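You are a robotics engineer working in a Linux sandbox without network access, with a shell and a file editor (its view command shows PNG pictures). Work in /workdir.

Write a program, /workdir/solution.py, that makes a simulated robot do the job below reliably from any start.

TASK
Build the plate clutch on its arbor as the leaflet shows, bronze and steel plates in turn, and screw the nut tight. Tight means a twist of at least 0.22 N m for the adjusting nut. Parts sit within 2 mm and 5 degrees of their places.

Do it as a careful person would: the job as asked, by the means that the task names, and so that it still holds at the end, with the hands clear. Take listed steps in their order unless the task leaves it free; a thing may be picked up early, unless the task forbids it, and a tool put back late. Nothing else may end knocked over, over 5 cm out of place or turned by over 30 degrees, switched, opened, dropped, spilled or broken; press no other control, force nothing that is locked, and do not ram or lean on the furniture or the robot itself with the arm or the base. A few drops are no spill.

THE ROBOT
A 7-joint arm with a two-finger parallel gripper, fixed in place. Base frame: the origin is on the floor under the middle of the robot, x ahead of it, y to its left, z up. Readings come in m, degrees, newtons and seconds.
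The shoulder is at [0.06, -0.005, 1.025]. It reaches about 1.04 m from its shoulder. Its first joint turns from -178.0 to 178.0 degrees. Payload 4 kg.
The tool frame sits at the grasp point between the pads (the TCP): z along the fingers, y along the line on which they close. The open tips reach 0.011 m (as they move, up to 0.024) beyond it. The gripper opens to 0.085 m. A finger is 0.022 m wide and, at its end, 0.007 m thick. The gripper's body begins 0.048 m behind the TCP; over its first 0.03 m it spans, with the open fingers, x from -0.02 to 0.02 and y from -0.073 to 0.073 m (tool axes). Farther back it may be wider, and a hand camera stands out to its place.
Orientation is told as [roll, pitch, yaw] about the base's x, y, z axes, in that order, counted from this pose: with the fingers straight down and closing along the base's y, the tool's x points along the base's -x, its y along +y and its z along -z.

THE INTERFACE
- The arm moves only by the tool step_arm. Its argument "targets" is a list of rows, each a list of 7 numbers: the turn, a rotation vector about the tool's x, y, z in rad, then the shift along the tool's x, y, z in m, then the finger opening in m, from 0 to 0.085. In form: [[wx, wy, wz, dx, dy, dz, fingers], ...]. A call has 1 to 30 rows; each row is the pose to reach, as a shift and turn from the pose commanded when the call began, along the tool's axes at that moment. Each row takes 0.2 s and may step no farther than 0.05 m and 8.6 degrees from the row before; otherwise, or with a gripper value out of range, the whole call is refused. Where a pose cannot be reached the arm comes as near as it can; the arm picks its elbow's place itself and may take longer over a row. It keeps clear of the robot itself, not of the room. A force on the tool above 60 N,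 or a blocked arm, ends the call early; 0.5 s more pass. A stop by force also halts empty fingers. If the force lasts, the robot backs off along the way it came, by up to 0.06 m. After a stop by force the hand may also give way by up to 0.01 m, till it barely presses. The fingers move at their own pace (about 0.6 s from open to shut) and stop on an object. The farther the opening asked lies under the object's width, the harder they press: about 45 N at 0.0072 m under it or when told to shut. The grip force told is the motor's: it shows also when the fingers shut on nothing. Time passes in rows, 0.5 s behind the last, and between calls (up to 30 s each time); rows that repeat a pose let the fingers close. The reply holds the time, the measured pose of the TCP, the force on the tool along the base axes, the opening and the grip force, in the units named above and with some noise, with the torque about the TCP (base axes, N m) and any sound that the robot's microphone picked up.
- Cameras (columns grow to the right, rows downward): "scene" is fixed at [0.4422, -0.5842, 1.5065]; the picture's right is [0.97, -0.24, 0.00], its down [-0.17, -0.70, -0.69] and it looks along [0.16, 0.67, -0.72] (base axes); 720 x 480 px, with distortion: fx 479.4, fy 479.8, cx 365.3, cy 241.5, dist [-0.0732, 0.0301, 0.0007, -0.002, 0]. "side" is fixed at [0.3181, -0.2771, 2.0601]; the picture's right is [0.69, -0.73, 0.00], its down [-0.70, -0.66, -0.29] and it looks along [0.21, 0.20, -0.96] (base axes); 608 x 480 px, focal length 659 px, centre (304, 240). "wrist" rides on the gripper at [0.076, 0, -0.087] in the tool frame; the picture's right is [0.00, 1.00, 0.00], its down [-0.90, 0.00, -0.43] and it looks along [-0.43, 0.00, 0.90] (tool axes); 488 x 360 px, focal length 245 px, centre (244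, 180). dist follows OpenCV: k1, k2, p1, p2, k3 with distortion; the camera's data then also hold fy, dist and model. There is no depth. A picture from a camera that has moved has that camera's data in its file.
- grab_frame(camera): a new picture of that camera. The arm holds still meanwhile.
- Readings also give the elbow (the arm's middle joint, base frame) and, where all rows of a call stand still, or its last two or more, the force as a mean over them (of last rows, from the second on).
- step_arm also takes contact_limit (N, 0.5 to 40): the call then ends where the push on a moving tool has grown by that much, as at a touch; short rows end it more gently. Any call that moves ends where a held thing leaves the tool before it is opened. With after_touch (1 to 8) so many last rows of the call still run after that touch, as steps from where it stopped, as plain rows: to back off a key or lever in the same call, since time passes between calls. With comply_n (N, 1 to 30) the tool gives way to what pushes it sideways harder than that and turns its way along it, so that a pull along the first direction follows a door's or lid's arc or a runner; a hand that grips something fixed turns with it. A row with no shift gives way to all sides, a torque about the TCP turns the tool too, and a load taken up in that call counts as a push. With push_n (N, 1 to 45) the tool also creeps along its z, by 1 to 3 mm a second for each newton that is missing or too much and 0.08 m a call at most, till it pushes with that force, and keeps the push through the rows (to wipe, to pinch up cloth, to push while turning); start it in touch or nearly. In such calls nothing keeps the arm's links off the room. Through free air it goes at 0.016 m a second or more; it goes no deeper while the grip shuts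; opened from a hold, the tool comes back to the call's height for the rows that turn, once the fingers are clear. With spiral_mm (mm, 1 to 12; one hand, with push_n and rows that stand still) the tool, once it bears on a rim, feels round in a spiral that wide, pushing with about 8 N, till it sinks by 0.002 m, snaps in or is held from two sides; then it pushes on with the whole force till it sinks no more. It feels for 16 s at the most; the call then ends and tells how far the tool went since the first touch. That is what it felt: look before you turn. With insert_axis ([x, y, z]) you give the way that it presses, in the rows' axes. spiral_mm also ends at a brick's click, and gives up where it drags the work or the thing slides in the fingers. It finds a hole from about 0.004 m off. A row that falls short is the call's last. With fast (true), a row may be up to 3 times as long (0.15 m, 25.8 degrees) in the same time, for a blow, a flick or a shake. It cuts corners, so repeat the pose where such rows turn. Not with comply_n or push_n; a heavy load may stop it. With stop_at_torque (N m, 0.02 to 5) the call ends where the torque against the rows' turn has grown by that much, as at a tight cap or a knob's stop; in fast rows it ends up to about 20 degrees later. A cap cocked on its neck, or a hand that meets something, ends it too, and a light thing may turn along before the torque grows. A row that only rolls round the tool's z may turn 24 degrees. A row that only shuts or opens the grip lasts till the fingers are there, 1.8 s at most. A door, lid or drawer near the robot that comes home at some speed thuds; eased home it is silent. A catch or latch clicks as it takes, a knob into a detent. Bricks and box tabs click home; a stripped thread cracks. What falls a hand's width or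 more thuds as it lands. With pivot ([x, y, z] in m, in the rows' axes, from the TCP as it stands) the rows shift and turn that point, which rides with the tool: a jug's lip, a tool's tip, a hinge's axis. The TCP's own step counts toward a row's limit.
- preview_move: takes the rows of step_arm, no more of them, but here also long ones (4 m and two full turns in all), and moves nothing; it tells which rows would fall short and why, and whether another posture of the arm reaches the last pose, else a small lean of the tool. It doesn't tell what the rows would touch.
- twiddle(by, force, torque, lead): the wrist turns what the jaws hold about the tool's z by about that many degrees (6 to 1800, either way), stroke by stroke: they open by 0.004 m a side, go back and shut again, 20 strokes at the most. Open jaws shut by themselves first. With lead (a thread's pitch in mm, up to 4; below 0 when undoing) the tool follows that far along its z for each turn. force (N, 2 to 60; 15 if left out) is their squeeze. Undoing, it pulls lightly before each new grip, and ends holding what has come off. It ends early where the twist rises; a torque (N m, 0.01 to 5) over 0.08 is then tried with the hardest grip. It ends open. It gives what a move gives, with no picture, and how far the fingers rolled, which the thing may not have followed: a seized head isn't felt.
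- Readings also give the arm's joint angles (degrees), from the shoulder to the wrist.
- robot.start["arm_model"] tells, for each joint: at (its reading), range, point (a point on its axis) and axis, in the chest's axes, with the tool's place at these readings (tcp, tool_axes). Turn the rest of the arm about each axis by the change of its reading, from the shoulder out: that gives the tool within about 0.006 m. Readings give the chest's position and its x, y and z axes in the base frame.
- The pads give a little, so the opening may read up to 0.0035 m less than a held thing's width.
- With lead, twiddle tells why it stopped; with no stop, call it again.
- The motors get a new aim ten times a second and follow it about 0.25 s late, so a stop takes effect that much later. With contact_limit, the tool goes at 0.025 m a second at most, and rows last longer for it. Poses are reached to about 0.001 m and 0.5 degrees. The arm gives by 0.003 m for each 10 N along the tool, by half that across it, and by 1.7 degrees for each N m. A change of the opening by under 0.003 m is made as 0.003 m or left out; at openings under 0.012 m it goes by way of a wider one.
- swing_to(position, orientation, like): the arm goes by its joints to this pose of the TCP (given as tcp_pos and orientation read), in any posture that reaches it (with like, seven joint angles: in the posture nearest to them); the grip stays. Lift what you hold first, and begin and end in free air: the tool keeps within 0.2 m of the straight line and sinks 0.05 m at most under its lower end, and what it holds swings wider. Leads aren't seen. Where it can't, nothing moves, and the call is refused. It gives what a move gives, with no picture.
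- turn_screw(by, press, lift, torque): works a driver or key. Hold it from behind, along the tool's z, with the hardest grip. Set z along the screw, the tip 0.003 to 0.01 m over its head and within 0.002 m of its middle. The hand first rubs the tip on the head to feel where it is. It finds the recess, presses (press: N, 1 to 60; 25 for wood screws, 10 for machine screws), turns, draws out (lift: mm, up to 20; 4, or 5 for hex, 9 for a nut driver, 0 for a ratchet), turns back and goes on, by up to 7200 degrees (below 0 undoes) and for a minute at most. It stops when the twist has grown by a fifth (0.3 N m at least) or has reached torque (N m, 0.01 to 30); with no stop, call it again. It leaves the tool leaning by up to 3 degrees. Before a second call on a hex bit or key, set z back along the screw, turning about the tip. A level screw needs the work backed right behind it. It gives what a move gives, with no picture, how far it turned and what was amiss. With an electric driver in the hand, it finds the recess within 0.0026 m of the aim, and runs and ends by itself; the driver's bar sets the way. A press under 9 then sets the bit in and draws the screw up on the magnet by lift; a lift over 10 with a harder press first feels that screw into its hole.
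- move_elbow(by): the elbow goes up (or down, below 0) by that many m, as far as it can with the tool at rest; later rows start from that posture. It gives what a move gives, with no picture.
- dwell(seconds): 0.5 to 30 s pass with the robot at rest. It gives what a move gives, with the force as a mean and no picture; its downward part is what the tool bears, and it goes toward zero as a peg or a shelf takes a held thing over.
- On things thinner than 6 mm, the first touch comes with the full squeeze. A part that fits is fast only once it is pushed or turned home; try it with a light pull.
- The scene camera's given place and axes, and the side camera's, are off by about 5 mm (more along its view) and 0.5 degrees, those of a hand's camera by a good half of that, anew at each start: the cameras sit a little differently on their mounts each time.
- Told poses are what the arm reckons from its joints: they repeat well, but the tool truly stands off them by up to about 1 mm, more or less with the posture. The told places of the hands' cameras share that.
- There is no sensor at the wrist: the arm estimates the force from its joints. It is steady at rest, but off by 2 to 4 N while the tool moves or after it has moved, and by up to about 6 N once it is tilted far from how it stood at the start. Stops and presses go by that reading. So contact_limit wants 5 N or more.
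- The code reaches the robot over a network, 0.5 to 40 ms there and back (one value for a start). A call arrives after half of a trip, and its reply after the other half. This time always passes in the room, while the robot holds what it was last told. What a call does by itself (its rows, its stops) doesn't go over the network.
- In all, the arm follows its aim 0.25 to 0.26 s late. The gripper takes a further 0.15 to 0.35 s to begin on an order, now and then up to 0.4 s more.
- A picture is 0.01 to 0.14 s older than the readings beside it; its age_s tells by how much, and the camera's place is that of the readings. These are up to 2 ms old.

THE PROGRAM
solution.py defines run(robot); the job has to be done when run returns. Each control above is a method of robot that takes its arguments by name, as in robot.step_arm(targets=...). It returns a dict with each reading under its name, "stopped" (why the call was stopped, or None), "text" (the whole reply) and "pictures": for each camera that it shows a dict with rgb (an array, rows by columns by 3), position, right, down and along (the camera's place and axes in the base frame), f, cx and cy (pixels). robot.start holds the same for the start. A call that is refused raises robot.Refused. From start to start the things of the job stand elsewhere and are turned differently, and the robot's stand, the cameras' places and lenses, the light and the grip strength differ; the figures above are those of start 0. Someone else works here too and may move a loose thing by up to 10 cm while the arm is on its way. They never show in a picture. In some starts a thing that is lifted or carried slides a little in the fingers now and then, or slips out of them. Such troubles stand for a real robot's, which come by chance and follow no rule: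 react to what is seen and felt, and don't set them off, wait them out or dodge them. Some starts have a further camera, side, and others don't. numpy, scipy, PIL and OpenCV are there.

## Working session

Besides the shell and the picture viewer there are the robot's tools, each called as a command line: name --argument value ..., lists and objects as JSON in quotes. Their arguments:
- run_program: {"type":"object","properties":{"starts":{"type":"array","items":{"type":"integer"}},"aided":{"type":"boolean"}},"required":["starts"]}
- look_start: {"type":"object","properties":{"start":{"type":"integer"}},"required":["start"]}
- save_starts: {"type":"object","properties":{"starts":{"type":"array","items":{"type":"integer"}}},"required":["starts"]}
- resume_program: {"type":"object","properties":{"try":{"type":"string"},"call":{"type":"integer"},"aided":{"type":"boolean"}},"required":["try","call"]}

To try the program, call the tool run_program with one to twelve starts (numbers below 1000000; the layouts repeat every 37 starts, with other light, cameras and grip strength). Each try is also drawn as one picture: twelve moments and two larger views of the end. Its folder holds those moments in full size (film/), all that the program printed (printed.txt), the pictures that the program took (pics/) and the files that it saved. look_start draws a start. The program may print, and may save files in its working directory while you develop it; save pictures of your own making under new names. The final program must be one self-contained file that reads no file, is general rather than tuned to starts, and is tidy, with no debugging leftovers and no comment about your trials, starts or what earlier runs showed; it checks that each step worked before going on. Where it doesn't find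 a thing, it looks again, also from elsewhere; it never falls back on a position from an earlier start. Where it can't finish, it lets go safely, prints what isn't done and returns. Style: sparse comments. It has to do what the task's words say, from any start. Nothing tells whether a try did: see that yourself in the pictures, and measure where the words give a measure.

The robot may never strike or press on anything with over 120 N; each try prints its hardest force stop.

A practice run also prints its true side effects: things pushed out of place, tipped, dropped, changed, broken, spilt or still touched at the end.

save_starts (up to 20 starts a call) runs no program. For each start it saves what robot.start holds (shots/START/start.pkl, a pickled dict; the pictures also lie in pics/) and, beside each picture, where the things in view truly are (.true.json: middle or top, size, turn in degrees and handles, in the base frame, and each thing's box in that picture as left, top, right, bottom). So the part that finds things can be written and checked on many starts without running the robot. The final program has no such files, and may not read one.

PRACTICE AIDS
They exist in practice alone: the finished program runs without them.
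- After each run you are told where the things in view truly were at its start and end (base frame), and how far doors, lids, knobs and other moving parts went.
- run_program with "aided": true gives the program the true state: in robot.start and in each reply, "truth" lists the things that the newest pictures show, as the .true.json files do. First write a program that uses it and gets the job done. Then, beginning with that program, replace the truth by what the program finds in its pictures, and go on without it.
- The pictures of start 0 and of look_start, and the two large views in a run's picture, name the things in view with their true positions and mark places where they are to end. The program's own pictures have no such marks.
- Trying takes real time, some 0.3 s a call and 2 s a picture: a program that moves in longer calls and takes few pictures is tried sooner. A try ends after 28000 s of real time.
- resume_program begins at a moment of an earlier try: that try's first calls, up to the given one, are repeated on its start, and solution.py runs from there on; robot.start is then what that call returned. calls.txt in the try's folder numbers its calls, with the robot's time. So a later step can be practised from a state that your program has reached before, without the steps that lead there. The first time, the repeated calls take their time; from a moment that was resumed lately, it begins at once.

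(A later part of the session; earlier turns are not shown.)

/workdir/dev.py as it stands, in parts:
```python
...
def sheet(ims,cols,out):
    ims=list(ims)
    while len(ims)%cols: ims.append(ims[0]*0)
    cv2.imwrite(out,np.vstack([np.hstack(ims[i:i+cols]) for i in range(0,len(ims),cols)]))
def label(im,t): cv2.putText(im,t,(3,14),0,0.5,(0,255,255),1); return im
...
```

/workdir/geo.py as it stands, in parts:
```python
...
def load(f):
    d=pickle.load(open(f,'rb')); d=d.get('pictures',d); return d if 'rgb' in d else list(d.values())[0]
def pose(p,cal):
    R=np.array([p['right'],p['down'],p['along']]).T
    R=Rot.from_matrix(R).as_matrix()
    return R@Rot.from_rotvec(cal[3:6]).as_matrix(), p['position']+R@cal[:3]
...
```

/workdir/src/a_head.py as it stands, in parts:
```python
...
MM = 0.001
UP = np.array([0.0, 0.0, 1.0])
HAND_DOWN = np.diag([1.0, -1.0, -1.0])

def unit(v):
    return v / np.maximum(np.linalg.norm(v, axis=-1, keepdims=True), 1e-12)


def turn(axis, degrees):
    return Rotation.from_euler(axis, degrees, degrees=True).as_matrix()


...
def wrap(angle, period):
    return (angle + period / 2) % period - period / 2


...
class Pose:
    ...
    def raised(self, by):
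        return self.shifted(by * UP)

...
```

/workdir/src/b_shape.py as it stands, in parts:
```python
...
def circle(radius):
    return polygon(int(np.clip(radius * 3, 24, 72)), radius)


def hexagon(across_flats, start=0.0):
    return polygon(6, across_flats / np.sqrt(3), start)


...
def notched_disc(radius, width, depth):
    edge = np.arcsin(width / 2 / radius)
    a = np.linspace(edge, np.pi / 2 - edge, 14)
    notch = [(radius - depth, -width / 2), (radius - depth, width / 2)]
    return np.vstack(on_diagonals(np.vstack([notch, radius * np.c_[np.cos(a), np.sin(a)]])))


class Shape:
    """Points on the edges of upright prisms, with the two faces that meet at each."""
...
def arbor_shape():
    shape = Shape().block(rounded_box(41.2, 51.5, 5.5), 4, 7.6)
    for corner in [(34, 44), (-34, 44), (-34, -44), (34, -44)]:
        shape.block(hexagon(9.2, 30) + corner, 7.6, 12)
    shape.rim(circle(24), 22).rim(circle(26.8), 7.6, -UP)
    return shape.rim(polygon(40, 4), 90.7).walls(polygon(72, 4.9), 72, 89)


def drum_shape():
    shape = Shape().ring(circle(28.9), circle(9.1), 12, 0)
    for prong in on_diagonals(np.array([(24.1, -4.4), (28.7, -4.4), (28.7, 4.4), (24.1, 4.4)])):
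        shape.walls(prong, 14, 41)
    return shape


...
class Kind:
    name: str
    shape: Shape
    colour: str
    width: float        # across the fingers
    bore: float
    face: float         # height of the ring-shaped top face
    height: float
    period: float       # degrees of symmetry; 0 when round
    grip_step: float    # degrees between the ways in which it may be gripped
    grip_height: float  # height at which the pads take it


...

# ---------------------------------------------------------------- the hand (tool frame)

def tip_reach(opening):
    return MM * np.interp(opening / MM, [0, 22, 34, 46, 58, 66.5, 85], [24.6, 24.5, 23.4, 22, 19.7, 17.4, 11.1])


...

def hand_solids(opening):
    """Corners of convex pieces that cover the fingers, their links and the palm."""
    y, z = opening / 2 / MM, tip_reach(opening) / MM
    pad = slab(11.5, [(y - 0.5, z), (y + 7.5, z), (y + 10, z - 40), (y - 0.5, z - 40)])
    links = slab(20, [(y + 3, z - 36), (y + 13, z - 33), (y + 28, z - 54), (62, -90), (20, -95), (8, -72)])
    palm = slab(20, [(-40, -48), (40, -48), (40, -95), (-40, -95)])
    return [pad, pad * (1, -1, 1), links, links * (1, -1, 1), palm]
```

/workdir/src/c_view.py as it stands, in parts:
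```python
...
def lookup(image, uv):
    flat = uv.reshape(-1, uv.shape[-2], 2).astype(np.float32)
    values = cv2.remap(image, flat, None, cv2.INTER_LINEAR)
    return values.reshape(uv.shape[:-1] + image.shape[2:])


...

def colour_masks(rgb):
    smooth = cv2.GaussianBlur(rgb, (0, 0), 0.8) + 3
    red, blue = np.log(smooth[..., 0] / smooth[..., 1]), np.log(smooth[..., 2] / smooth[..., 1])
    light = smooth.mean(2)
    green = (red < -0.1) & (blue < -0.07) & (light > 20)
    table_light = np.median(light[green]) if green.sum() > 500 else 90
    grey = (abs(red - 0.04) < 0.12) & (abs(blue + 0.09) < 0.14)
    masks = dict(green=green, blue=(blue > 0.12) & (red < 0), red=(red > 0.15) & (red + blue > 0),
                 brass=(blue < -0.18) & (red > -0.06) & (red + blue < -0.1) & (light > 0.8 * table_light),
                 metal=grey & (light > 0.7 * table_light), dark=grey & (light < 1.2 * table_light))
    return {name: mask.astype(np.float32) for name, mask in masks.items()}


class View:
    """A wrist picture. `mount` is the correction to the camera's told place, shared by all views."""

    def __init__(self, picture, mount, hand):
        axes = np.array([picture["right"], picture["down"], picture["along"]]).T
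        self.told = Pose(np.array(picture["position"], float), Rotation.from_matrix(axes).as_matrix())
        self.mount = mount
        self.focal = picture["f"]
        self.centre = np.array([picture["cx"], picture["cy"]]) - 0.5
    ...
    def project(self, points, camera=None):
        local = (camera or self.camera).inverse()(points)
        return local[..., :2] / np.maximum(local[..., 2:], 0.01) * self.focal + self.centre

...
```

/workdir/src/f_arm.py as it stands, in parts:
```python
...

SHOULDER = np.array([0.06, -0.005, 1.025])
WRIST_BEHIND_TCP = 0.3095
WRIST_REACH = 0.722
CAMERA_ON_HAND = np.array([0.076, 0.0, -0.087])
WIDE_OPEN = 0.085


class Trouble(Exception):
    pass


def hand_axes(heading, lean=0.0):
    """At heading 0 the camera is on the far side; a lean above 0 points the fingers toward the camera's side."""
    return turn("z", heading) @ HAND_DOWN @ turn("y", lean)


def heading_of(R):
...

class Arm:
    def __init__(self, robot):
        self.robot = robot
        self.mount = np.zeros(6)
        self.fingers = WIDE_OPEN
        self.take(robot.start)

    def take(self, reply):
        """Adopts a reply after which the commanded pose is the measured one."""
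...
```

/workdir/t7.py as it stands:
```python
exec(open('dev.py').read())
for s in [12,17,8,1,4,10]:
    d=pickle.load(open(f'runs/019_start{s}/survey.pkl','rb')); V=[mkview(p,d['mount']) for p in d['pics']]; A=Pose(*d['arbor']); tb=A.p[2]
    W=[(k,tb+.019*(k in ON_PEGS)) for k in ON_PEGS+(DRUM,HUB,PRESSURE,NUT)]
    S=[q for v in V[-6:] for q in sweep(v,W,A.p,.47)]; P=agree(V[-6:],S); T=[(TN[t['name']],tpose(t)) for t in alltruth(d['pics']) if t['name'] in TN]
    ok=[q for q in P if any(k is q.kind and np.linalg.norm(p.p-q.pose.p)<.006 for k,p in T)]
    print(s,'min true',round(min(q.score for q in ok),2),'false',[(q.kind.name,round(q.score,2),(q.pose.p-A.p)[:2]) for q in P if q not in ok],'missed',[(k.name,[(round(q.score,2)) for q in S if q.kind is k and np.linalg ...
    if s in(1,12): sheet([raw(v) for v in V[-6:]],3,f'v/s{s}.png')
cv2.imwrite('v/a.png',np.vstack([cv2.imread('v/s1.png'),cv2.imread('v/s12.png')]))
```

View /workdir/start0/pics/000_scene.png

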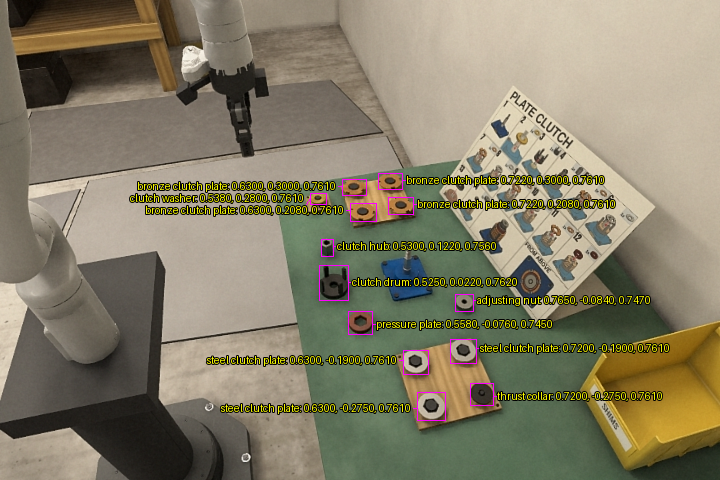

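```bash
cd /workdir; cat > t8.py <<'E'
exec(open('dev.py').read())
ims=[]
for s in range(37):
    d=pickle.load(open(f'shots/{s}/start.pkl','rb')); p=d['pictures']['wrist']; rgb=p['rgb'].astype(np.float32)
    sm=cv2.GaussianBlur(rgb,(0,0),.8)+3; r=np.log(sm[...,0]/sm[...,1]); b=np.log(sm[...,2]/sm[...,1]); L=sm.mean(2)
    g=(r+b<-0.25)&(r<0.02)&(b<0.02)&(L>20)
    print(s,g.sum(),np.round([np.median(r[g]),np.median(b[g]),np.median(L[g])],2) if g.sum()>200 else '')
    ims.append(label(cv2.resize(np.ascontiguousarray(rgb[::-1,::-1,::-1]).astype(np.uint8),None,fx=.45,fy=.45,interpolation=cv2.INTER_AREA),str(s)))
sheet(ims,8,'v/a.png')
E
python3 t8.py
```

```text
0 45161 [ -0.22  -0.24 101.4 ]
1 55001 [-0.13 -0.31 81.26]
2 92781 [ -0.23  -0.18 117.33]
3 60769 [-0.26 -0.17 80.1 ]
4 77218 [ -0.27  -0.16 100.72]
5 72386 [-0.22 -0.21 86.73]
6 36120 [ -0.25  -0.16 103.6 ]
7 40894 [ -0.24  -0.23 100.96]
8 40712 [-0.28 -0.19 87.35]
9 50725 [ -0.25  -0.17 125.19]
10 66268 [-0.24 -0.18 92.44]
11 45739 [-0.27 -0.14 89.96]
12 39487 [ -0.21  -0.2  125.47]
13 63891 [ -0.26  -0.18 101.81]
14 73708 [ -0.25  -0.17 100.29]
15 41908 [ -0.3   -0.12 101.54]
16 83734 [-0.2  -0.24 98.3 ]
17 61084 [ -0.21  -0.22 107.56]
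18 31192 [-0.28 -0.1  86.59]
19 43499 [-0.28 -0.18 78.17]
20 32718 [-0.25 -0.2  79.51]
21 63436 [-0.22 -0.19 98.41]
22 46224 [-0.26 -0.21 74.49]
23 69349 [-0.21 -0.2  83.55]
24 43085 [-0.2  -0.21 89.75]
25 47961 [-0.25 -0.18 91.27]
26 33190 [-0.24 -0.21 90.59]
27 42519 [-0.28 -0.16 97.94]
28 67646 [-0.25 -0.22 89.65]
29 58402 [-0.23 -0.18 91.97]
30 67865 [-0.2  -0.21 88.18]
31 63572 [-0.22 -0.27 91.85]
32 52436 [-0.18 -0.24 80.94]
33 50058 [-0.18 -0.24 88.05]
34 64712 [-0.2  -0.23 92.12]
35 51906 [ -0.28  -0.13 110.76]
36 69639 [ -0.23  -0.17 101.63]
```

View /workdir/v/a.png

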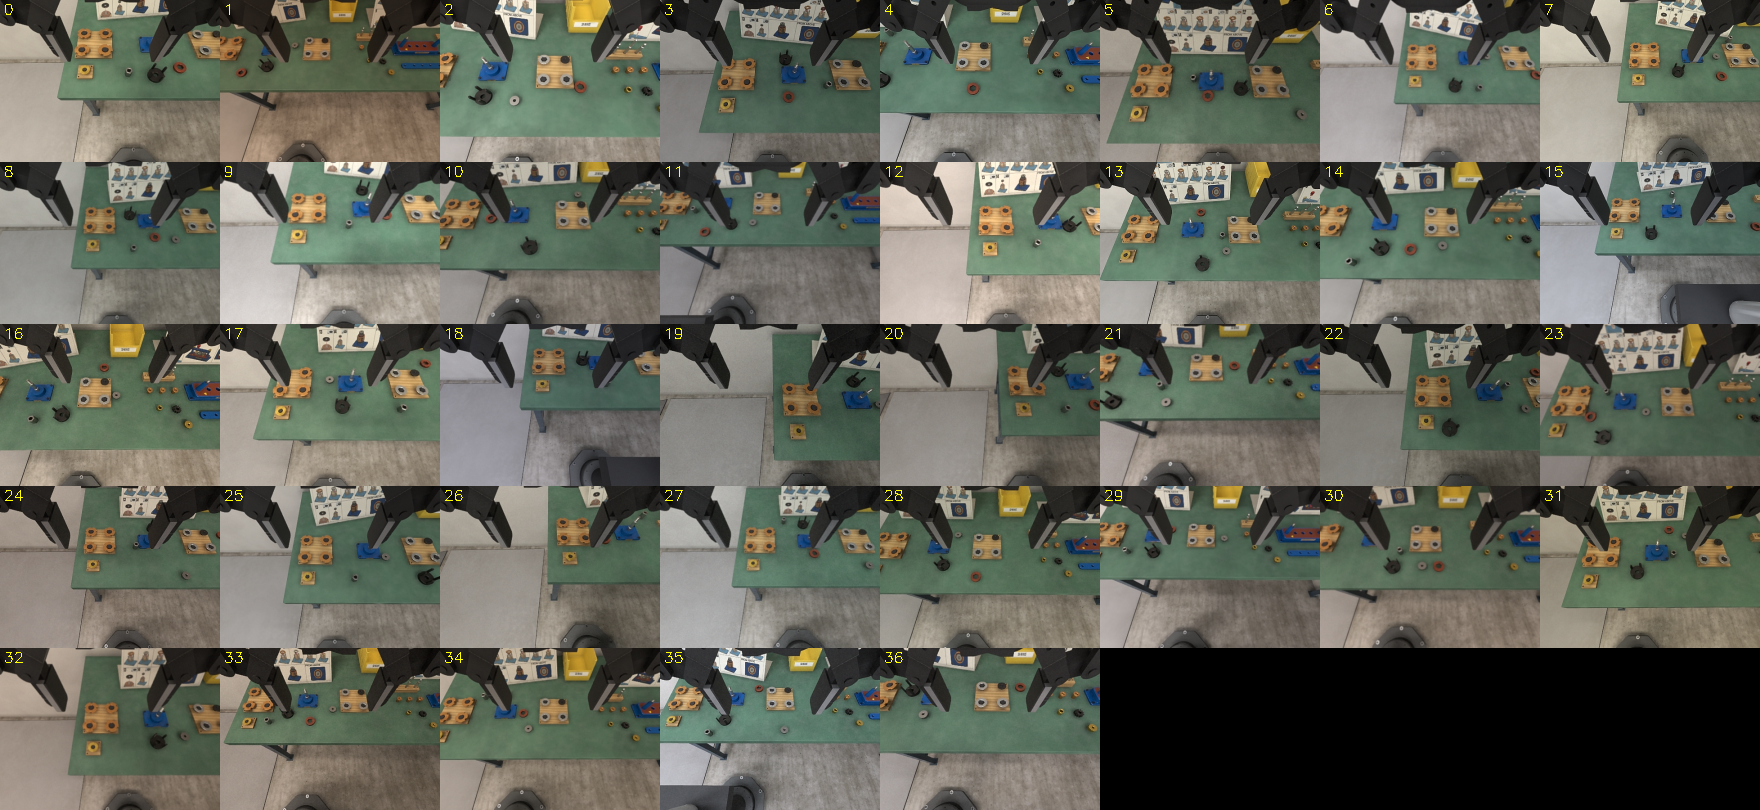

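```bash
cd /workdir; ls runs/018_start7 runs/019_start1; grep -l "twiddle" *.py runs/*/*.py 2>/dev/null; cat runs/018_start7/printed.txt | cut -c1-260 | head -60; tail -25 runs/018_start7/calls.txt | cut -c1-220
```

```text
runs/018_start7:
calls.txt
film
film.png
pics
printed.txt
solution.py

runs/019_start1:
calls.txt
film
film.png
pics
printed.txt
solution.py
survey.pkl
runs/007_start0/solution.py
runs/008_start0/solution.py
runs/011_start7/solution.py
runs/012_start7/solution.py
28.0
pressed 3 [-2.3  0.  42.6] [ -6.1  -2.1 -25.9] [0.3, 1.1, -149.8]
 [0 -1|-2 1 46|0.44|23] [-0 0|-6 -1 47|0.30|17] [0 -1|-4 2 43|0.39|14] [1 -1|-1 -0 44|0.46|14] [2 -1|2 -2 42|0.29|14] [3 -2|10 -6 44|0.41|14] [3 -2|18 -9 43|0.33|13]!! stopped in row 2: the arm was blocked; the commanded pose is now the measured one
 [1 -1|-0 2 3|-0.03|12]
!! stopped in row 1: the held thing left the tool; the commanded pose is now the measured one
45 0.02 1 0.308 NUT 12.0
pressed 4 [-2.3  0.4 44.5] [ -7.1  -2.1 -30.5] [0.8, 2.2, -150.0]
 [1 -1|-1 -2 42|0.37|12] [2 -1|4 -1 40|0.26|12] [3 -2|8 -3 43|0.30|12]!! stopped in row 2: the arm was blocked; the commanded pose is now the measured one
 [3 -2|-2 -3 -0|-0.04|12]
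!! stopped in row 1: the held thing left the tool; the commanded pose is now the measured one
45 0.02 1 0.13 NUT 12.0
pressed 4 [-0.9 -1.6 43.8] [ -8.   -0.5 -30. ] [-0.8, 2.2, 149.8]
 [0 -1|-2 -3 43|-0.27|12] [0 -0|1 -4 45|-0.28|17] [0 0|3 -5 44|-0.34|23] [0 0|2 -4 46|-0.15|29] [0 1|3 -2 43|-0.24|35] [-0 1|1 -2 44|-0.26|41] [-0 1|2 -0 44|-0.32|47] [-0 1|4 3 44|-0.31|53] [-1 1|1 4 46|-0.13|59] [-0 1|1 5 47|-0.03|65]
!! stopped in row 5: the held thing left the tool; the commanded pose is now the measured one
45 0.02 -1 -0.222 NUT 65.0
pressed 4 [-1.6  1.1 44.2] [ -8.7  -2.5 -28. ] [1.0, 1.6, -149.7]
 [-0 -0|-5 -0 46|0.09|60] [-0 -1|-5 1 46|0.08|54] [-0 -1|-6 -0 46|0.20|48] [-0 -1|-8 -1 47|0.33|42] [-0 0|-7 0 45|0.38|36] [-0 -0|-8 -2 44|0.30|30] [-0 -0|-9 -3 46|0.24|25] [1 -1|-6 -2 44|0.38|24]!! stopped in row 1: the held thing left the tool; the commanded
 [2 -1|-1 2 2|0.09|23]
45 0.02 1 0.274 NUT 23.0
406 590.1 s step_arm
407 591.0 s step_arm
408 591.7 s step_arm
409 592.4 s step_arm
410 593.1 s step_arm
411 593.1 s grab_frame
412 593.8 s step_arm
413 593.8 s grab_frame
414 594.5 s step_arm
415 594.5 s grab_frame
416 595.2 s step_arm
417 595.2 s grab_frame
418 595.9 s step_arm
419 595.9 s grab_frame
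420 596.6 s step_arm
421 596.6 s grab_frame
422 597.3 s step_arm
423 597.3 s grab_frame
424 598.0 s step_arm
425 598.0 s grab_frame
426 599.4 s step_arm
427 599.4 s grab_frame
428 600.3 s step_arm
429 601.0 s step_arm
430 601.0 s grab_frame
```

```bash
cd /workdir; grep -h -i -E "twiddle|rose|rolled|left the|blocked" runs/01[0-7]_*/printed.txt | cut -c1-330 | sort | uniq | head -24
```

```text
0 stopped in row 3: the held thing left the tool; th
4 stopped in row 3: the arm was blocked (hand on som
4 stopped in row 3: the held thing left the tool; th
460.7 367.0 7 the twist at the wrist rose to the torque asked for 0.8516 161.5 [(36.0, 0.828)]
6 stopped in row 3: the arm was blocked; the command
7 stopped in row 1: the held thing left the tool; th
7 stopped in row 3: the held thing left the tool; th
8 stopped in row 3: the arm was blocked (hand on som
end 563.3 [626.8  74.4 814.4] [-2.5, -0.4, 138.2] [-7.8, 0.5, 6.8] [-0.47, -0.63, -0.19] 0.0768 0.0 stopped in row 3: the arm was blocked (hand on som
end 598.5 [634.1  50.9 860.1] [-0.6, 1.4, 129.2] [-2.5, 1.0, 2.7] [-0.33, -0.1, 0.03] 0.0131 0.2 stopped in row 3: the held thing left the tool; th
end 600.6 [632.6  64.4 845. ] [-2.2, 2.5, 177.5] [-5.0, 2.3, 3.7] [-0.34, -0.15, 0.05] 0.0319 3.7 stopped in row 3: the arm was blocked (hand on som
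end 615.7 [629.1  56.7 859.5] [-0.1, 0.1, -142.7] [-6.2, -0.7, 4.4] [-0.16, -0.34, 0.1] 0.0177 0.5 stopped in row 3: the held thing left the tool; th
end 638.1 [636.7  51.3 860.1] [-0.3, 1.6, 130.2] [-4.2, 1.0, 2.6] [-0.23, -0.34, 0.0] 0.0177 0.7 stopped in row 3: the held thing left the tool; th
stopped in row 1: the held thing left the tool; the commanded pose is now the measured one
stopped in row 2: the arm was blocked (hand on something outside); the commanded pose is now the measured one
stopped in row 3: the held thing left the tool; the commanded pose is now the measured one
```

```bash
cd /workdir; tail -62 runs/018_start7/solution.py; echo ------; grep -n -B12 -A16 "twiddle" runs/011_start7/solution.py | tail -50; cat runs/011_start7/printed.txt | cut -c1-400 | tail -20; cat runs/007_start0/printed.txt | cut -c1-700 | tail -30
```

```text
        s.r=robot; s.sync(robot.start); s.g=0.085
    def sync(s,r):
        s.last=r; s.p=np.array(r['tcp_pos']); s.R=ori(r['orientation'])
    def pr(s,tag):
        r=s.last; print(tag,r['clock'],np.round(np.array(r['tcp_pos'])*1000,1),r['orientation'],r['ft_force'],r['moment'],r['opening'],r['gripper_force'],(r['stopped'] or '')[:50])
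    def go(s,p,R=None,g=None,v=0.04,**kw):
        p=np.array(p,float); R=s.R if R is None else R
        if g is not None: s.g=g
        while True:
            w=Rot.from_matrix(s.R.T@R).as_rotvec(); d=s.R.T@(p-s.p)
            n=max(1,int(np.ceil(max(np.linalg.norm(d)/v,np.degrees(np.linalg.norm(w))/8))))
            m=min(n,30)
            rows=[[*(w*k/n),*(d*k/n),s.g] for k in range(1,m+1)]
            s.last=s.r.step_arm(targets=rows,**kw)
            s.p=s.p+s.R@d*m/n; s.R=s.R@Rot.from_rotvec(w*m/n).as_matrix()
            if s.last['stopped'] or np.linalg.norm(s.p-s.last['tcp_pos'])>0.06:
                if 'contact_limit' not in kw: print('!!',s.last['stopped'])
                s.p[2]=s.last['tcp_pos'][2]
                if np.linalg.norm(s.p-s.last['tcp_pos'])>0.06: s.sync(s.last)
                break
            if m==n: break
        return s.last
    def fine(s,p,R,n=4):
        s.go(p,R)
        for i in range(n):
            e=np.array(p)-s.last['tcp_pos']; w=Rot.from_matrix(R@ori(s.last['orientation']).T).as_rotvec()
            if np.abs(e).max()<0.00035: break
            s.go(s.p+0.7*e,Rot.from_rotvec(0.5*w).as_matrix()@s.R)
        pass
    def pic(s,name,cam='wrist'):
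        r=s.r.grab_frame(camera=cam); r=dict(r); r['state']={k:v for k,v in s.last.items() if k!='pictures'}
        pickle.dump(r,open(f'{name}.pkl','wb'))
        return r
    def hold(s,g=None,n=1,**kw):
        if g is not None: s.g=g
        s.last=s.r.step_arm(targets=[[0,0,0,0,0,0,s.g]]*n,**kw); return s.last
def run(robot):
    a=A(robot); a.g=0.05; C=np.array([0.625,0.06])
    def nut():
        r=robot.grab_frame(camera='wrist'); return [t['yaw'] for t in r['truth'] if 'nut' in t['name']][0]
    def pressturn(push,op,sgn,n=10,y0=30,gain=1.5):
        R=ori([0,0,180+sgn*y0])
        a.go([*C,0.872],ori([0,0,180])); a.go([*C,0.872],R,op); a.hold(); a.fine([*C,0.866],R,2); f0=np.array(a.last['ft_force'])
        a.go([*C,0.855],v=0.004,contact_limit=8); a.sync(a.last); z=a.last['tcp_pos'][2]
        F=lambda:np.array(a.last['ft_force'])-f0
        for i in range(6):
            f=F()
            if abs(f[2]-push)<2.5 and np.abs(f[:2]).max()<3: break
            a.go(a.p+np.array([f[0],f[1],f[2]-push])*0.0005,v=0.004)
        print('pressed',i,np.round(F(),1),np.round((a.p-a.last['tcp_pos'])*1000,1),a.last['orientation'])
        m=[]
        for k in range(n):
            e=np.array(a.last['tcp_pos'][:2])-C
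            a.go(a.p+[*(-gain*e),(F()[2]-push)*0.0004],a.R@Rot.from_euler('z',6*sgn,degrees=True).as_matrix(),v=0.003); r=a.last
            m.append(r['moment'][2]); e=(np.array(a.last['tcp_pos'][:2])-C)*1000
            print(' [%.0f %.0f|%.0f %.0f %.0f|%.2f|%.0f]'%(*e,*F(),m[-1],nut()),end='')
            if r['stopped']: break
        print(); 
        a.go([*a.last['tcp_pos'][:2],z+0.001],v=0.008); a.go([*C,z+0.01])
        print(push,op,sgn,np.mean(m[2:]).round(3),'NUT',nut())
    print(nut())
    pressturn(45,0.020,1); pressturn(45,0.020,1); pressturn(45,0.020,-1); pressturn(45,0.020,1)
------
37-    def pic(s,name,cam='wrist'):
38-        r=s.r.grab_frame(camera=cam); r=dict(r); r['state']={k:v for k,v in s.last.items() if k!='pictures'}
39-        pickle.dump(r,open(f'{name}.pkl','wb'))
40-        return r
41-    def hold(s,g=None,n=1,**kw):
42-        if g is not None: s.g=g
43-        s.last=s.r.step_arm(targets=[[0,0,0,0,0,0,s.g]]*n,**kw); return s.last
44-def run(robot):
45-    a=A(robot); a.g=0.0; C=[0.625,0.06]
46-    def nut():
47-        r=robot.grab_frame(camera='wrist'); return [(t['yaw'],t['centre'][2]) for t in r['truth'] if 'nut' in t['name']]
48-    for k in range(6):
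49:        r=robot.twiddle(by=1800,force=15,torque=0.35,lead=1.5); a.sync(r)
50-        print(r['clock'],r['fingers rolled'],r['strokes'],r['stopped'],r['tcp_pos'][2],r['orientation'][2],nut())
51-        if r['stopped']: break
52-    a.g=0.05
53-    a.go(a.p,ori([0,0,90])); a.go([*C,0.848],ori([0,0,180]))
54-    for j in range(2):
55-        a.go([*C,0.848],ori([0,0,-120])); a.hold(0.0); m=[]
56-        for k in range(16):
57-            a.last=r=robot.step_arm(targets=[[0,0,np.radians(6*(i+1)/2),0,0,0,0] for i in range(2)]); m.append(r['moment'][2])
58-        print(m,np.mean(m[2:]).round(3),nut(),r['gripper_force'])
59-        a.sync(r); a.hold(0.05); a.go(a.p,ori([0,0,180]))
60-    a.go([*C,0.848],ori([0,0,-120])); m=[]
61-    for k in range(16):
62-        a.last=r=robot.step_arm(targets=[[0,0,np.radians(6*(i+1)/2),0,0,0,0.05] for i in range(2)]); m.append(r['moment'][2])
63-    print('free',m,np.mean(m[2:]).round(3))
336.1 900.0 6 None 0.8534 -0.2 [(-44.0, 0.832)]
396.3 720.0 5 None 0.8514 -0.4 [(-42.0, 0.829)]
460.7 367.0 7 the twist at the wrist rose to the torque asked for 0.8516 161.5 [(36.0, 0.828)]
[0.1, -0.05, 0.11, 0.19, 0.21, 0.4, 0.12, 0.28, 0.05, 0.05, 0.09, 0.22, 0.08, 0.15, 0.23, 0.11] 0.164 [(30.0, 0.828)] 21.7
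[0.25, -0.03, 0.13, 0.0, 0.22, -0.04, 0.26, 0.14, 0.23, 0.23, 0.01, 0.29, 0.18, 0.29, 0.28, 0.15] 0.169 [(28.0, 0.828)] 22.0
free [0.01, 0.09, 0.0, 0.05, 0.04, -0.06, -0.01, 0.0, 0.04, -0.03, 0.07, 0.14, 0.06, 0.13, 0.14, 0.06] 0.045
   underside 0.8295 want 0.82
clock: 488.3
tcp_pos: [0.6749, 0.0103, 0.8522]
orientation: [0.2, 0.1, -0.1]
ft_force: [-0.9, 2.4, 0.6]
mean force: [-0.87, 2.23, 0.62]
moment: [-0.31, -0.2, -0.07]
opening: 0.0509
gripper_force: 0.0
joint angles: [18.2, 55.2, 40.4, 63.6, -34.2, 72.3, -160.7]
elbow: [0.393, 0.102, 1.2619]
chest position: [0.0, -0.0, 1.0248]
chest axes: [[1.0, 0.0, 0.0], [0.0, 1.0, 0.0], [0.0, 0.0, 1.0]]
fingers rolled: 900.0
strokes: 6
clock: 549.7
tcp_pos: [0.6755, 0.0101, 0.8497]
orientation: [0.5, -0.1, -0.1]
ft_force: [-0.1, 0.1, 2.3]
mean force: [-0.16, 0.09, 2.3]
moment: [0.1, 0.0, -0.01]
opening: 0.0509
gripper_force: 0.1
joint angles: [17.9, 55.1, 39.6, 64.0, -33.9, 71.6, -160.7]
elbow: [0.3931, 0.1, 1.2619]
chest position: [0.0, -0.0, 1.0248]
chest axes: [[1.0, 0.0, 0.0], [0.0, 1.0, 0.0], [0.0, 0.0, 1.0]]
fingers rolled: 720.0
strokes: 5
open 550.9 [675.5  10.1 849.7] [0.5, -0.1, -0.1] [-0.1, 0.1, 2.4] [0.1, 0.01, 0.0] 0.042 0.1 
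```

```bash
cd /workdir; python3 - <<'E'
import re
p='src/c_view.py'; s=open(p).read()
a=s.index('def colour_masks'); b=s.index('class View')
s=s[:a]+'''def colour_masks(rgb):
    """Sorts the pixels by colour, with the green table top as the reference for the camera's cast."""
    smooth = cv2.GaussianBlur(rgb, (0, 0), 0.8) + 3
    red, blue = np.log(smooth[..., 0] / smooth[..., 1]), np.log(smooth[..., 2] / smooth[..., 1])
    light = smooth.mean(2)
    table = (red + blue < -0.26) & (abs(red - blue) < 0.4) & (light > 25)
    table_light = 90
    if table.sum() > 2000:
        red, blue = red - np.median(red[table]) - 0.24, blue - np.median(blue[table]) - 0.19
        table_light = np.median(light[table])
    grey = (abs(red - 0.04) < 0.12) & (abs(blue + 0.09) < 0.14)
    masks = dict(green=(red < -0.12) & (blue < -0.07) & (blue > -0.4) & (light > 20),
                 blue=(blue > 0.12) & (red < 0), red=(red > 0.15) & (red + blue > 0),
                 brass=(blue < -0.18) & (red > -0.06) & (red + blue < -0.1) & (light > 0.8 * table_light),
                 metal=grey & (light > 0.7 * table_light), dark=grey & (light < 1.2 * table_light))
    return {name: mask.astype(np.float32) for name, mask in masks.items()}


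'''+s[b:]
open(p,'w').write(s)
E
python3 t7.py; python3 t6.py 2>&1 | tail -15
```

```text
12 min true 0.65 false [('adjusting nut', np.float64(0.56), array([ 0.23, -0.03]))] missed []
17 min true 0.67 false [('adjusting nut', np.float64(0.57), array([ 0.25, -0.19]))] missed []
8 min true 0.58 false [] missed []
1 min true 0.64 false [] missed []
4 min true 0.71 false [('adjusting nut', np.float64(0.56), array([ 0.21, -0.02]))] missed []
10 min true 0.6 false [('adjusting nut', np.float64(0.54), array([ 0.24, -0.2 ]))] missed []
    false 189 [(0.32, 19, 'high', [-0.05, 0.3]), (0.32, 19, 'high', [-0.05, 0.2]), (0.31, 19, 'sv4', [-0.05, 0.3]), (0.3, 19, 'high', [-0.04, 0.19])]
bronze plate 86 score [0.58 0.66 0.77] err [1.16 2.38] yaw [0.17 0.39 0.64] missed []
    false 85 [(0.38, 5, 'sv4', [-0.13, 0.27]), (0.33, 2, 'sv4', [-0.13, 0.27]), (0.32, 2, 'high', [-0.13, 0.27]), (0.3, 7, 'sv4', [-0.13, 0.27])]
steel plate 88 score [0.55 0.65 0.76] err [1.24 2.84] yaw [0.53 1.6  4.42] missed []
    false 135 [(0.35, 19, 'sv3', [0.21, 0.06]), (0.32, 7, 'high', [-0.09, 0.07]), (0.3, 2, 'sv4', [0.24, 0.14]), (0.29, 7, 'sv4', [0.23, 0.06])]
thrust collar 12 score [0.55 0.67 0.73] err [1.11 2.09] yaw [0. 0. 0.] missed []
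    false 223 [(0.46, 19, 'high', [-0.03, -0.08]), (0.41, 5, 'high', [0.17, -0.12]), (0.39, 23, 'high', [-0.15, 0.08]), (0.38, 23, 'sv2', [0.22, -0.19])]
drum 30 score [0.51 0.55 0.64] err [1.27 2.33] yaw [ 0.35  1.79 16.77] missed []
    false 121 [(0.28, 19, 'high', [0.05, -0.21]), (0.26, 19, 'cal0', [0.05, -0.21]), (0.26, 7, 'sv1', [-0.26, -0.23]), (0.26, 7, 'sv0', [-0.26, -0.04])]
hub 22 score [0.56 0.58 0.65] err [0.88 1.94] yaw [0.82 1.74 2.05] missed []
    false 218 [(0.42, 23, 'sv2', [0.05, -0.2]), (0.4, 5, 'sv2', [0.05, -0.2]), (0.39, 19, 'sv2', [0.05, -0.2]), (0.39, 2, 'sv2', [0.05, -0.2])]
pressure plate 25 score [0.56 0.64 0.75] err [1.6  2.49] yaw [0.49 1.26 3.57] missed []
    false 5 [(0.41, 3, 'sv1', [-0.1, 0.02]), (0.37, 7, 'sv2', [-0.11, -0.12]), (0.19, 23, 'sv2', [0.23, -0.18]), (0.16, 5, 'high', [0.17, -0.13])]
adjusting nut 22 score [0.68 0.7  0.8 ] err [0.79 1.94] yaw [0. 0. 0.] missed []
    false 218 [(0.44, 5, 'high', [0.17, -0.13]), (0.43, 23, 'sv2', [0.23, -0.19]), (0.42, 7, 'sv3', [0.18, -0.17]), (0.38, 7, 'sv2', [0.04, -0.2])]
```

```bash
cd /workdir; df -h . | tail -1; cat > src/e_plan.py <<'E'

# ---------------------------------------------------------------- room for the hand

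SHOULDER = np.array([0.06, -0.005, 1.025])
WRIST_BEHIND_TCP = 0.3095
WRIST_REACH = 0.722
BOARD_TOP = 10 * MM
CARRY_HEIGHT = 100 * MM
CELL = 3 * MM
LEVELS = MM * np.array([0, 5, 10, 16, 25, 40, 60, 80, 100, 125, 150, 180, 220])


def hand_axes(heading, lean=0.0):
    """At heading 0 the camera is on the far side; a lean above 0 points the fingers toward the camera's side."""
    return turn("z", heading) @ HAND_DOWN @ turn("y", lean)


def heading_of(R):
    return Pose(np.zeros(3), R @ HAND_DOWN).yaw


def bearing(point):
    return np.degrees(np.arctan2(point[1] - SHOULDER[1], point[0] - SHOULDER[0]))


def stretch(tool):
    return np.linalg.norm(tool.p - WRIST_BEHIND_TCP * tool.R[:, 2] - SHOULDER)


def apart(a, b):
    return np.linalg.norm(a[..., :2] - b[..., :2], axis=-1)


def lowest_tip(tool, opening):
    return tool(hand_solids(opening)[0])[:, 2].min()


class Terrain:
    """How high things may stand on the table: the space in front of any green pixel is empty."""

    def __init__(self, views, centre):
        self.corner = centre - (0.42, 0.57, 0)
        x, y = np.mgrid[0:0.9:CELL, 0:1.14:CELL]
        self.cells = self.corner + np.dstack([x, y, 0 * x])
        self.height = np.full(x.shape, 0.3)
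        greens = [cv2.morphologyEx(view.colours["green"] * view.clear, cv2.MORPH_OPEN, np.ones((3, 3))) for view in views]
        for height in LEVELS[::-1]:
            for view, green in zip(views, greens):
                self.height[lookup(green, view.project(self.cells + height * UP)) > 0.9] = height
        self.bare = self.height == 0
        self.height[np.cumsum(self.bare, axis=0) == 0] = 0
        self.gaps = None

    def flatten(self, point, radius, height):
        near = apart(self.cells, point) < radius
        self.height[near] = np.minimum(self.height[near], height)
        self.gaps = None

    def surrounds(self, seen):
        """Whether the part stands in the open, unlike a print on the leaflet."""
        ring = abs(apart(self.cells, seen.pose.p) - seen.kind.width / 2 - 8 * MM) < CELL
        return ring.any() and (self.height[ring] <= BOARD_TOP).mean() > 0.3

    def crowding(self, points, margins, posts):
        """0 where all points keep their margins, 1 where one touches. Posts are rows of x, y, radius, top."""
        if self.gaps is None:
            distance = ndimage.distance_transform_edt
            self.gaps = CELL * np.array([distance(self.height <= h) - distance(self.height > h) for h in LEVELS])
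        z = points[:, 2] - margins + margins.min()
        layer = np.maximum(np.searchsorted(LEVELS, z - self.corner[2], "right") - 1, 0)
        index = np.c_[layer, (points - self.corner)[:, :2] / CELL]
        gap = ndimage.map_coordinates(self.gaps, index.T, order=1, mode="nearest")
        beside = np.where(z[:, None] > posts[:, 3], 1.0, apart(points[:, None], posts) - posts[:, 2])
        return max(0.0, (1 - np.minimum(gap, beside.min(1)) / margins).max())

    def free_spot(self, near, posts):
        """A roomy place on the bare table that the upright hand can reach."""
        room = CELL * ndimage.distance_transform_edt(self.bare)
        for post in posts:
            room = np.minimum(room, apart(self.cells, post) - post[2])
        reach = apart(self.cells, SHOULDER)
        merit = np.minimum(room, 0.065) - 0.05 * apart(self.cells, near) - (reach > 0.66) - (reach < 0.3)
        return self.cells[np.unravel_index(merit.argmax(), merit.shape)]


def hand_points(opening):
    """Points all over the hand, and the margin that each should keep."""
    points = []
    for solid in hand_solids(opening) + HOUSINGS:
        a, b = np.triu_indices(len(solid), 1)
        points += [solid] + [solid[a] + share * (solid[b] - solid[a]) for share in (0.2, 0.4, 0.6, 0.8)]
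    points = np.vstack(points)
    return points, np.clip(3 * MM + 0.15 * (tip_reach(opening) - points[:, 2]), 3 * MM, 15 * MM)


def grasp_pose(seen, support, heading, lean):
    """The pads take the part by its sides and stay just off whatever it rests on."""
    R = hand_axes(heading, lean)
    contact = seen.pose((0, 0, seen.kind.grip_height)) + 10 * MM * R[2, 0] * R[:, 0]
    room = contact[2] - 11.5 * MM * R[2, 0] - support - 1.2 * MM
    return Pose(contact + R[:, 2] * (min(4.5 * MM, room / -R[2, 2]) - tip_reach(seen.kind.width)), R)


def plan_grasp(seen, support, terrain, posts, avoid):
    """The tool's pose and opening with the least lean and crowding, shunning the headings in avoid."""
    part = seen.kind
    options = []
    for heading in wrap(seen.pose.yaw + np.arange(0, 360, part.grip_step), 360):
        for lean in range(0, 50, 3):
            tool = grasp_pose(seen, support, heading, lean)
            lift = terrain.corner[2] + CARRY_HEIGHT - support
            if abs(heading) < 125 and stretch(tool.raised(lift)) < WRIST_REACH:
                effort = lean / 8 + abs(heading) / 150 + 2 * (lean > part.most_lean)
                effort += 4 * abs(tool.R[:, 1] @ seen.pose.R[:, 2]) / np.sin(np.radians(20))
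                effort += 3 * sum(abs(wrap(heading - bad, 180)) < 20 for bad in avoid)
                options.append((effort, tool))
    if not options:
        raise Trouble(f"the {part.name} is out of reach")
    shut = hand_points(part.width + 3 * MM)
    hands = [(part.width + play, hand_points(part.width + play), risk) for play, risk in [(16 * MM, 0), (9 * MM, 0.6)]]
    best = (np.inf, None, None)
    for effort, tool in sorted(options, key=lambda option: option[0]):
        if effort > best[0]:
            break
        for opening, opened, risk in hands:
            crowding = max(terrain.crowding(tool(points), margins, posts) for points, margins in (shut, opened))
            best = min(best, (effort + risk + 3 * crowding * (1 + crowding), tool, opening), key=lambda b: b[0])
    return best[1:]

E
python3 - <<'E'
p='/workdir/src/f_arm.py'; s=open(p).read()
a=s.index('SHOULDER = '); b=s.index('class Arm')
s=s[:a]+'''CAMERA_ON_HAND = np.array([0.076, 0.0, -0.087])
WIDE_OPEN = 0.085


'''+s[b:]
open(p,'w').write(s)
p='/workdir/src/a_head.py'; s=open(p).read()
s=s.replace('''def unit(v):''','''class Trouble(Exception):
    """The job cannot go on."""


class Mishap(Exception):
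    """A part is not where it should be; it has to be looked for and taken anew."""


def unit(v):''',1)
open(p,'w').write(s)
p='/workdir/src/b_shape.py'; s=open(p).read()
a=s.index('    grip_height: float'); b=s.index('# ---------------------------------------------------------------- the hand')
s=s[:a]+'''    grip_height: float  # where the pads take it
    entry: float        # height over the table at which it enters its closest fit on the arbor
    period: float       # degrees of symmetry; 0 when round
    grip_step: float    # degrees between the ways in which it may be gripped
    most_lean: float    # of the hand that puts it on the arbor


def kind(name, shape, colour, sizes, angles):
    return Kind(name, shape, colour, *np.multiply(sizes, MM), *angles)


ARBOR = arbor_shape()
WASHER = kind("washer", Shape().ring(circle(18.9), circle(8.7), 4), "brass", (38, 17, 4, 4, 2, 38), (0, 15, 28))
DRUM = kind("drum", drum_shape(), "dark", (58, 17, 12, 45, 6, 38), (90, 15, 20))
HUB = kind("hub", Shape().ring(hexagon(21.6), hexagon(13.6), 31, 1), "metal", (22, 14, 31, 32, 18, 69), (60, 60, 8))
BRONZE = kind("bronze plate", Shape().ring(notched_disc(29, 10.8, 5.7), circle(14), 4), "brass",
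              (58, 28, 4, 4, 2, 71), (90, 90, 28))
STEEL = kind("steel plate", Shape().ring(circle(22.8), hexagon(23.5), 4), "metal", (46, 24, 4, 4, 2, 70), (60, 30, 25))
PRESSURE = kind("pressure plate", Shape().ring(circle(22.4), hexagon(24.2), 11, 0), "red",
                (46, 24, 11, 11, 6, 70), (60, 30, 25))
COLLAR = kind("thrust collar", Shape().ring(circle(18.9), circle(5.9), 4, 0), "dark", (38, 11, 4, 4, 2, 90), (0, 15, 28))
NUT = kind("adjusting nut", Shape().ring(circle(16.7), circle(5.5), 15, 4), "metal", (34, 11, 15, 15, 8, 90), (0, 15, 1))


'''+s[b:]
a=s.index('    period: float       # degrees of symmetry; 0 when round\n    grip_step: float    # degrees between the ways in which it may be gripped\n    grip_height')
s=s.replace('    period: float       # degrees of symmetry; 0 when round\n    grip_step: float    # degrees between the ways in which it may be gripped\n    grip_height','    grip_height',1)
s=s.replace('''def hand_solids(opening):''','''def box(x, half_y, z):
    return MM * np.array([(i, j, k) for i in x for j in (-half_y, half_y) for k in z])


HOUSINGS = [box((20, 100), 25, (-80, -115)), box((-55, 45), 45, (-80, -200)), box((-90, 90), 45, (-135, -175))]


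def hand_solids(opening):''')
open(p,'w').write(s)
E
sed -n '/^@dataclass(eq=False)/,/^def kind/p' src/b_shape.py
```

```text
/dev/vda        252G  2.1G   80G   3% /
@dataclass(eq=False)
class Kind:
    name: str
    shape: Shape
    colour: str
    width: float        # across the fingers
    bore: float
    face: float         # height of the ring-shaped top face
    height: float
    grip_height: float  # where the pads take it
    entry: float        # height over the table at which it enters its closest fit on the arbor
    period: float       # degrees of symmetry; 0 when round
    grip_step: float    # degrees between the ways in which it may be gripped
    most_lean: float    # of the hand that puts it on the arbor


def kind(name, shape, colour, sizes, angles):
```

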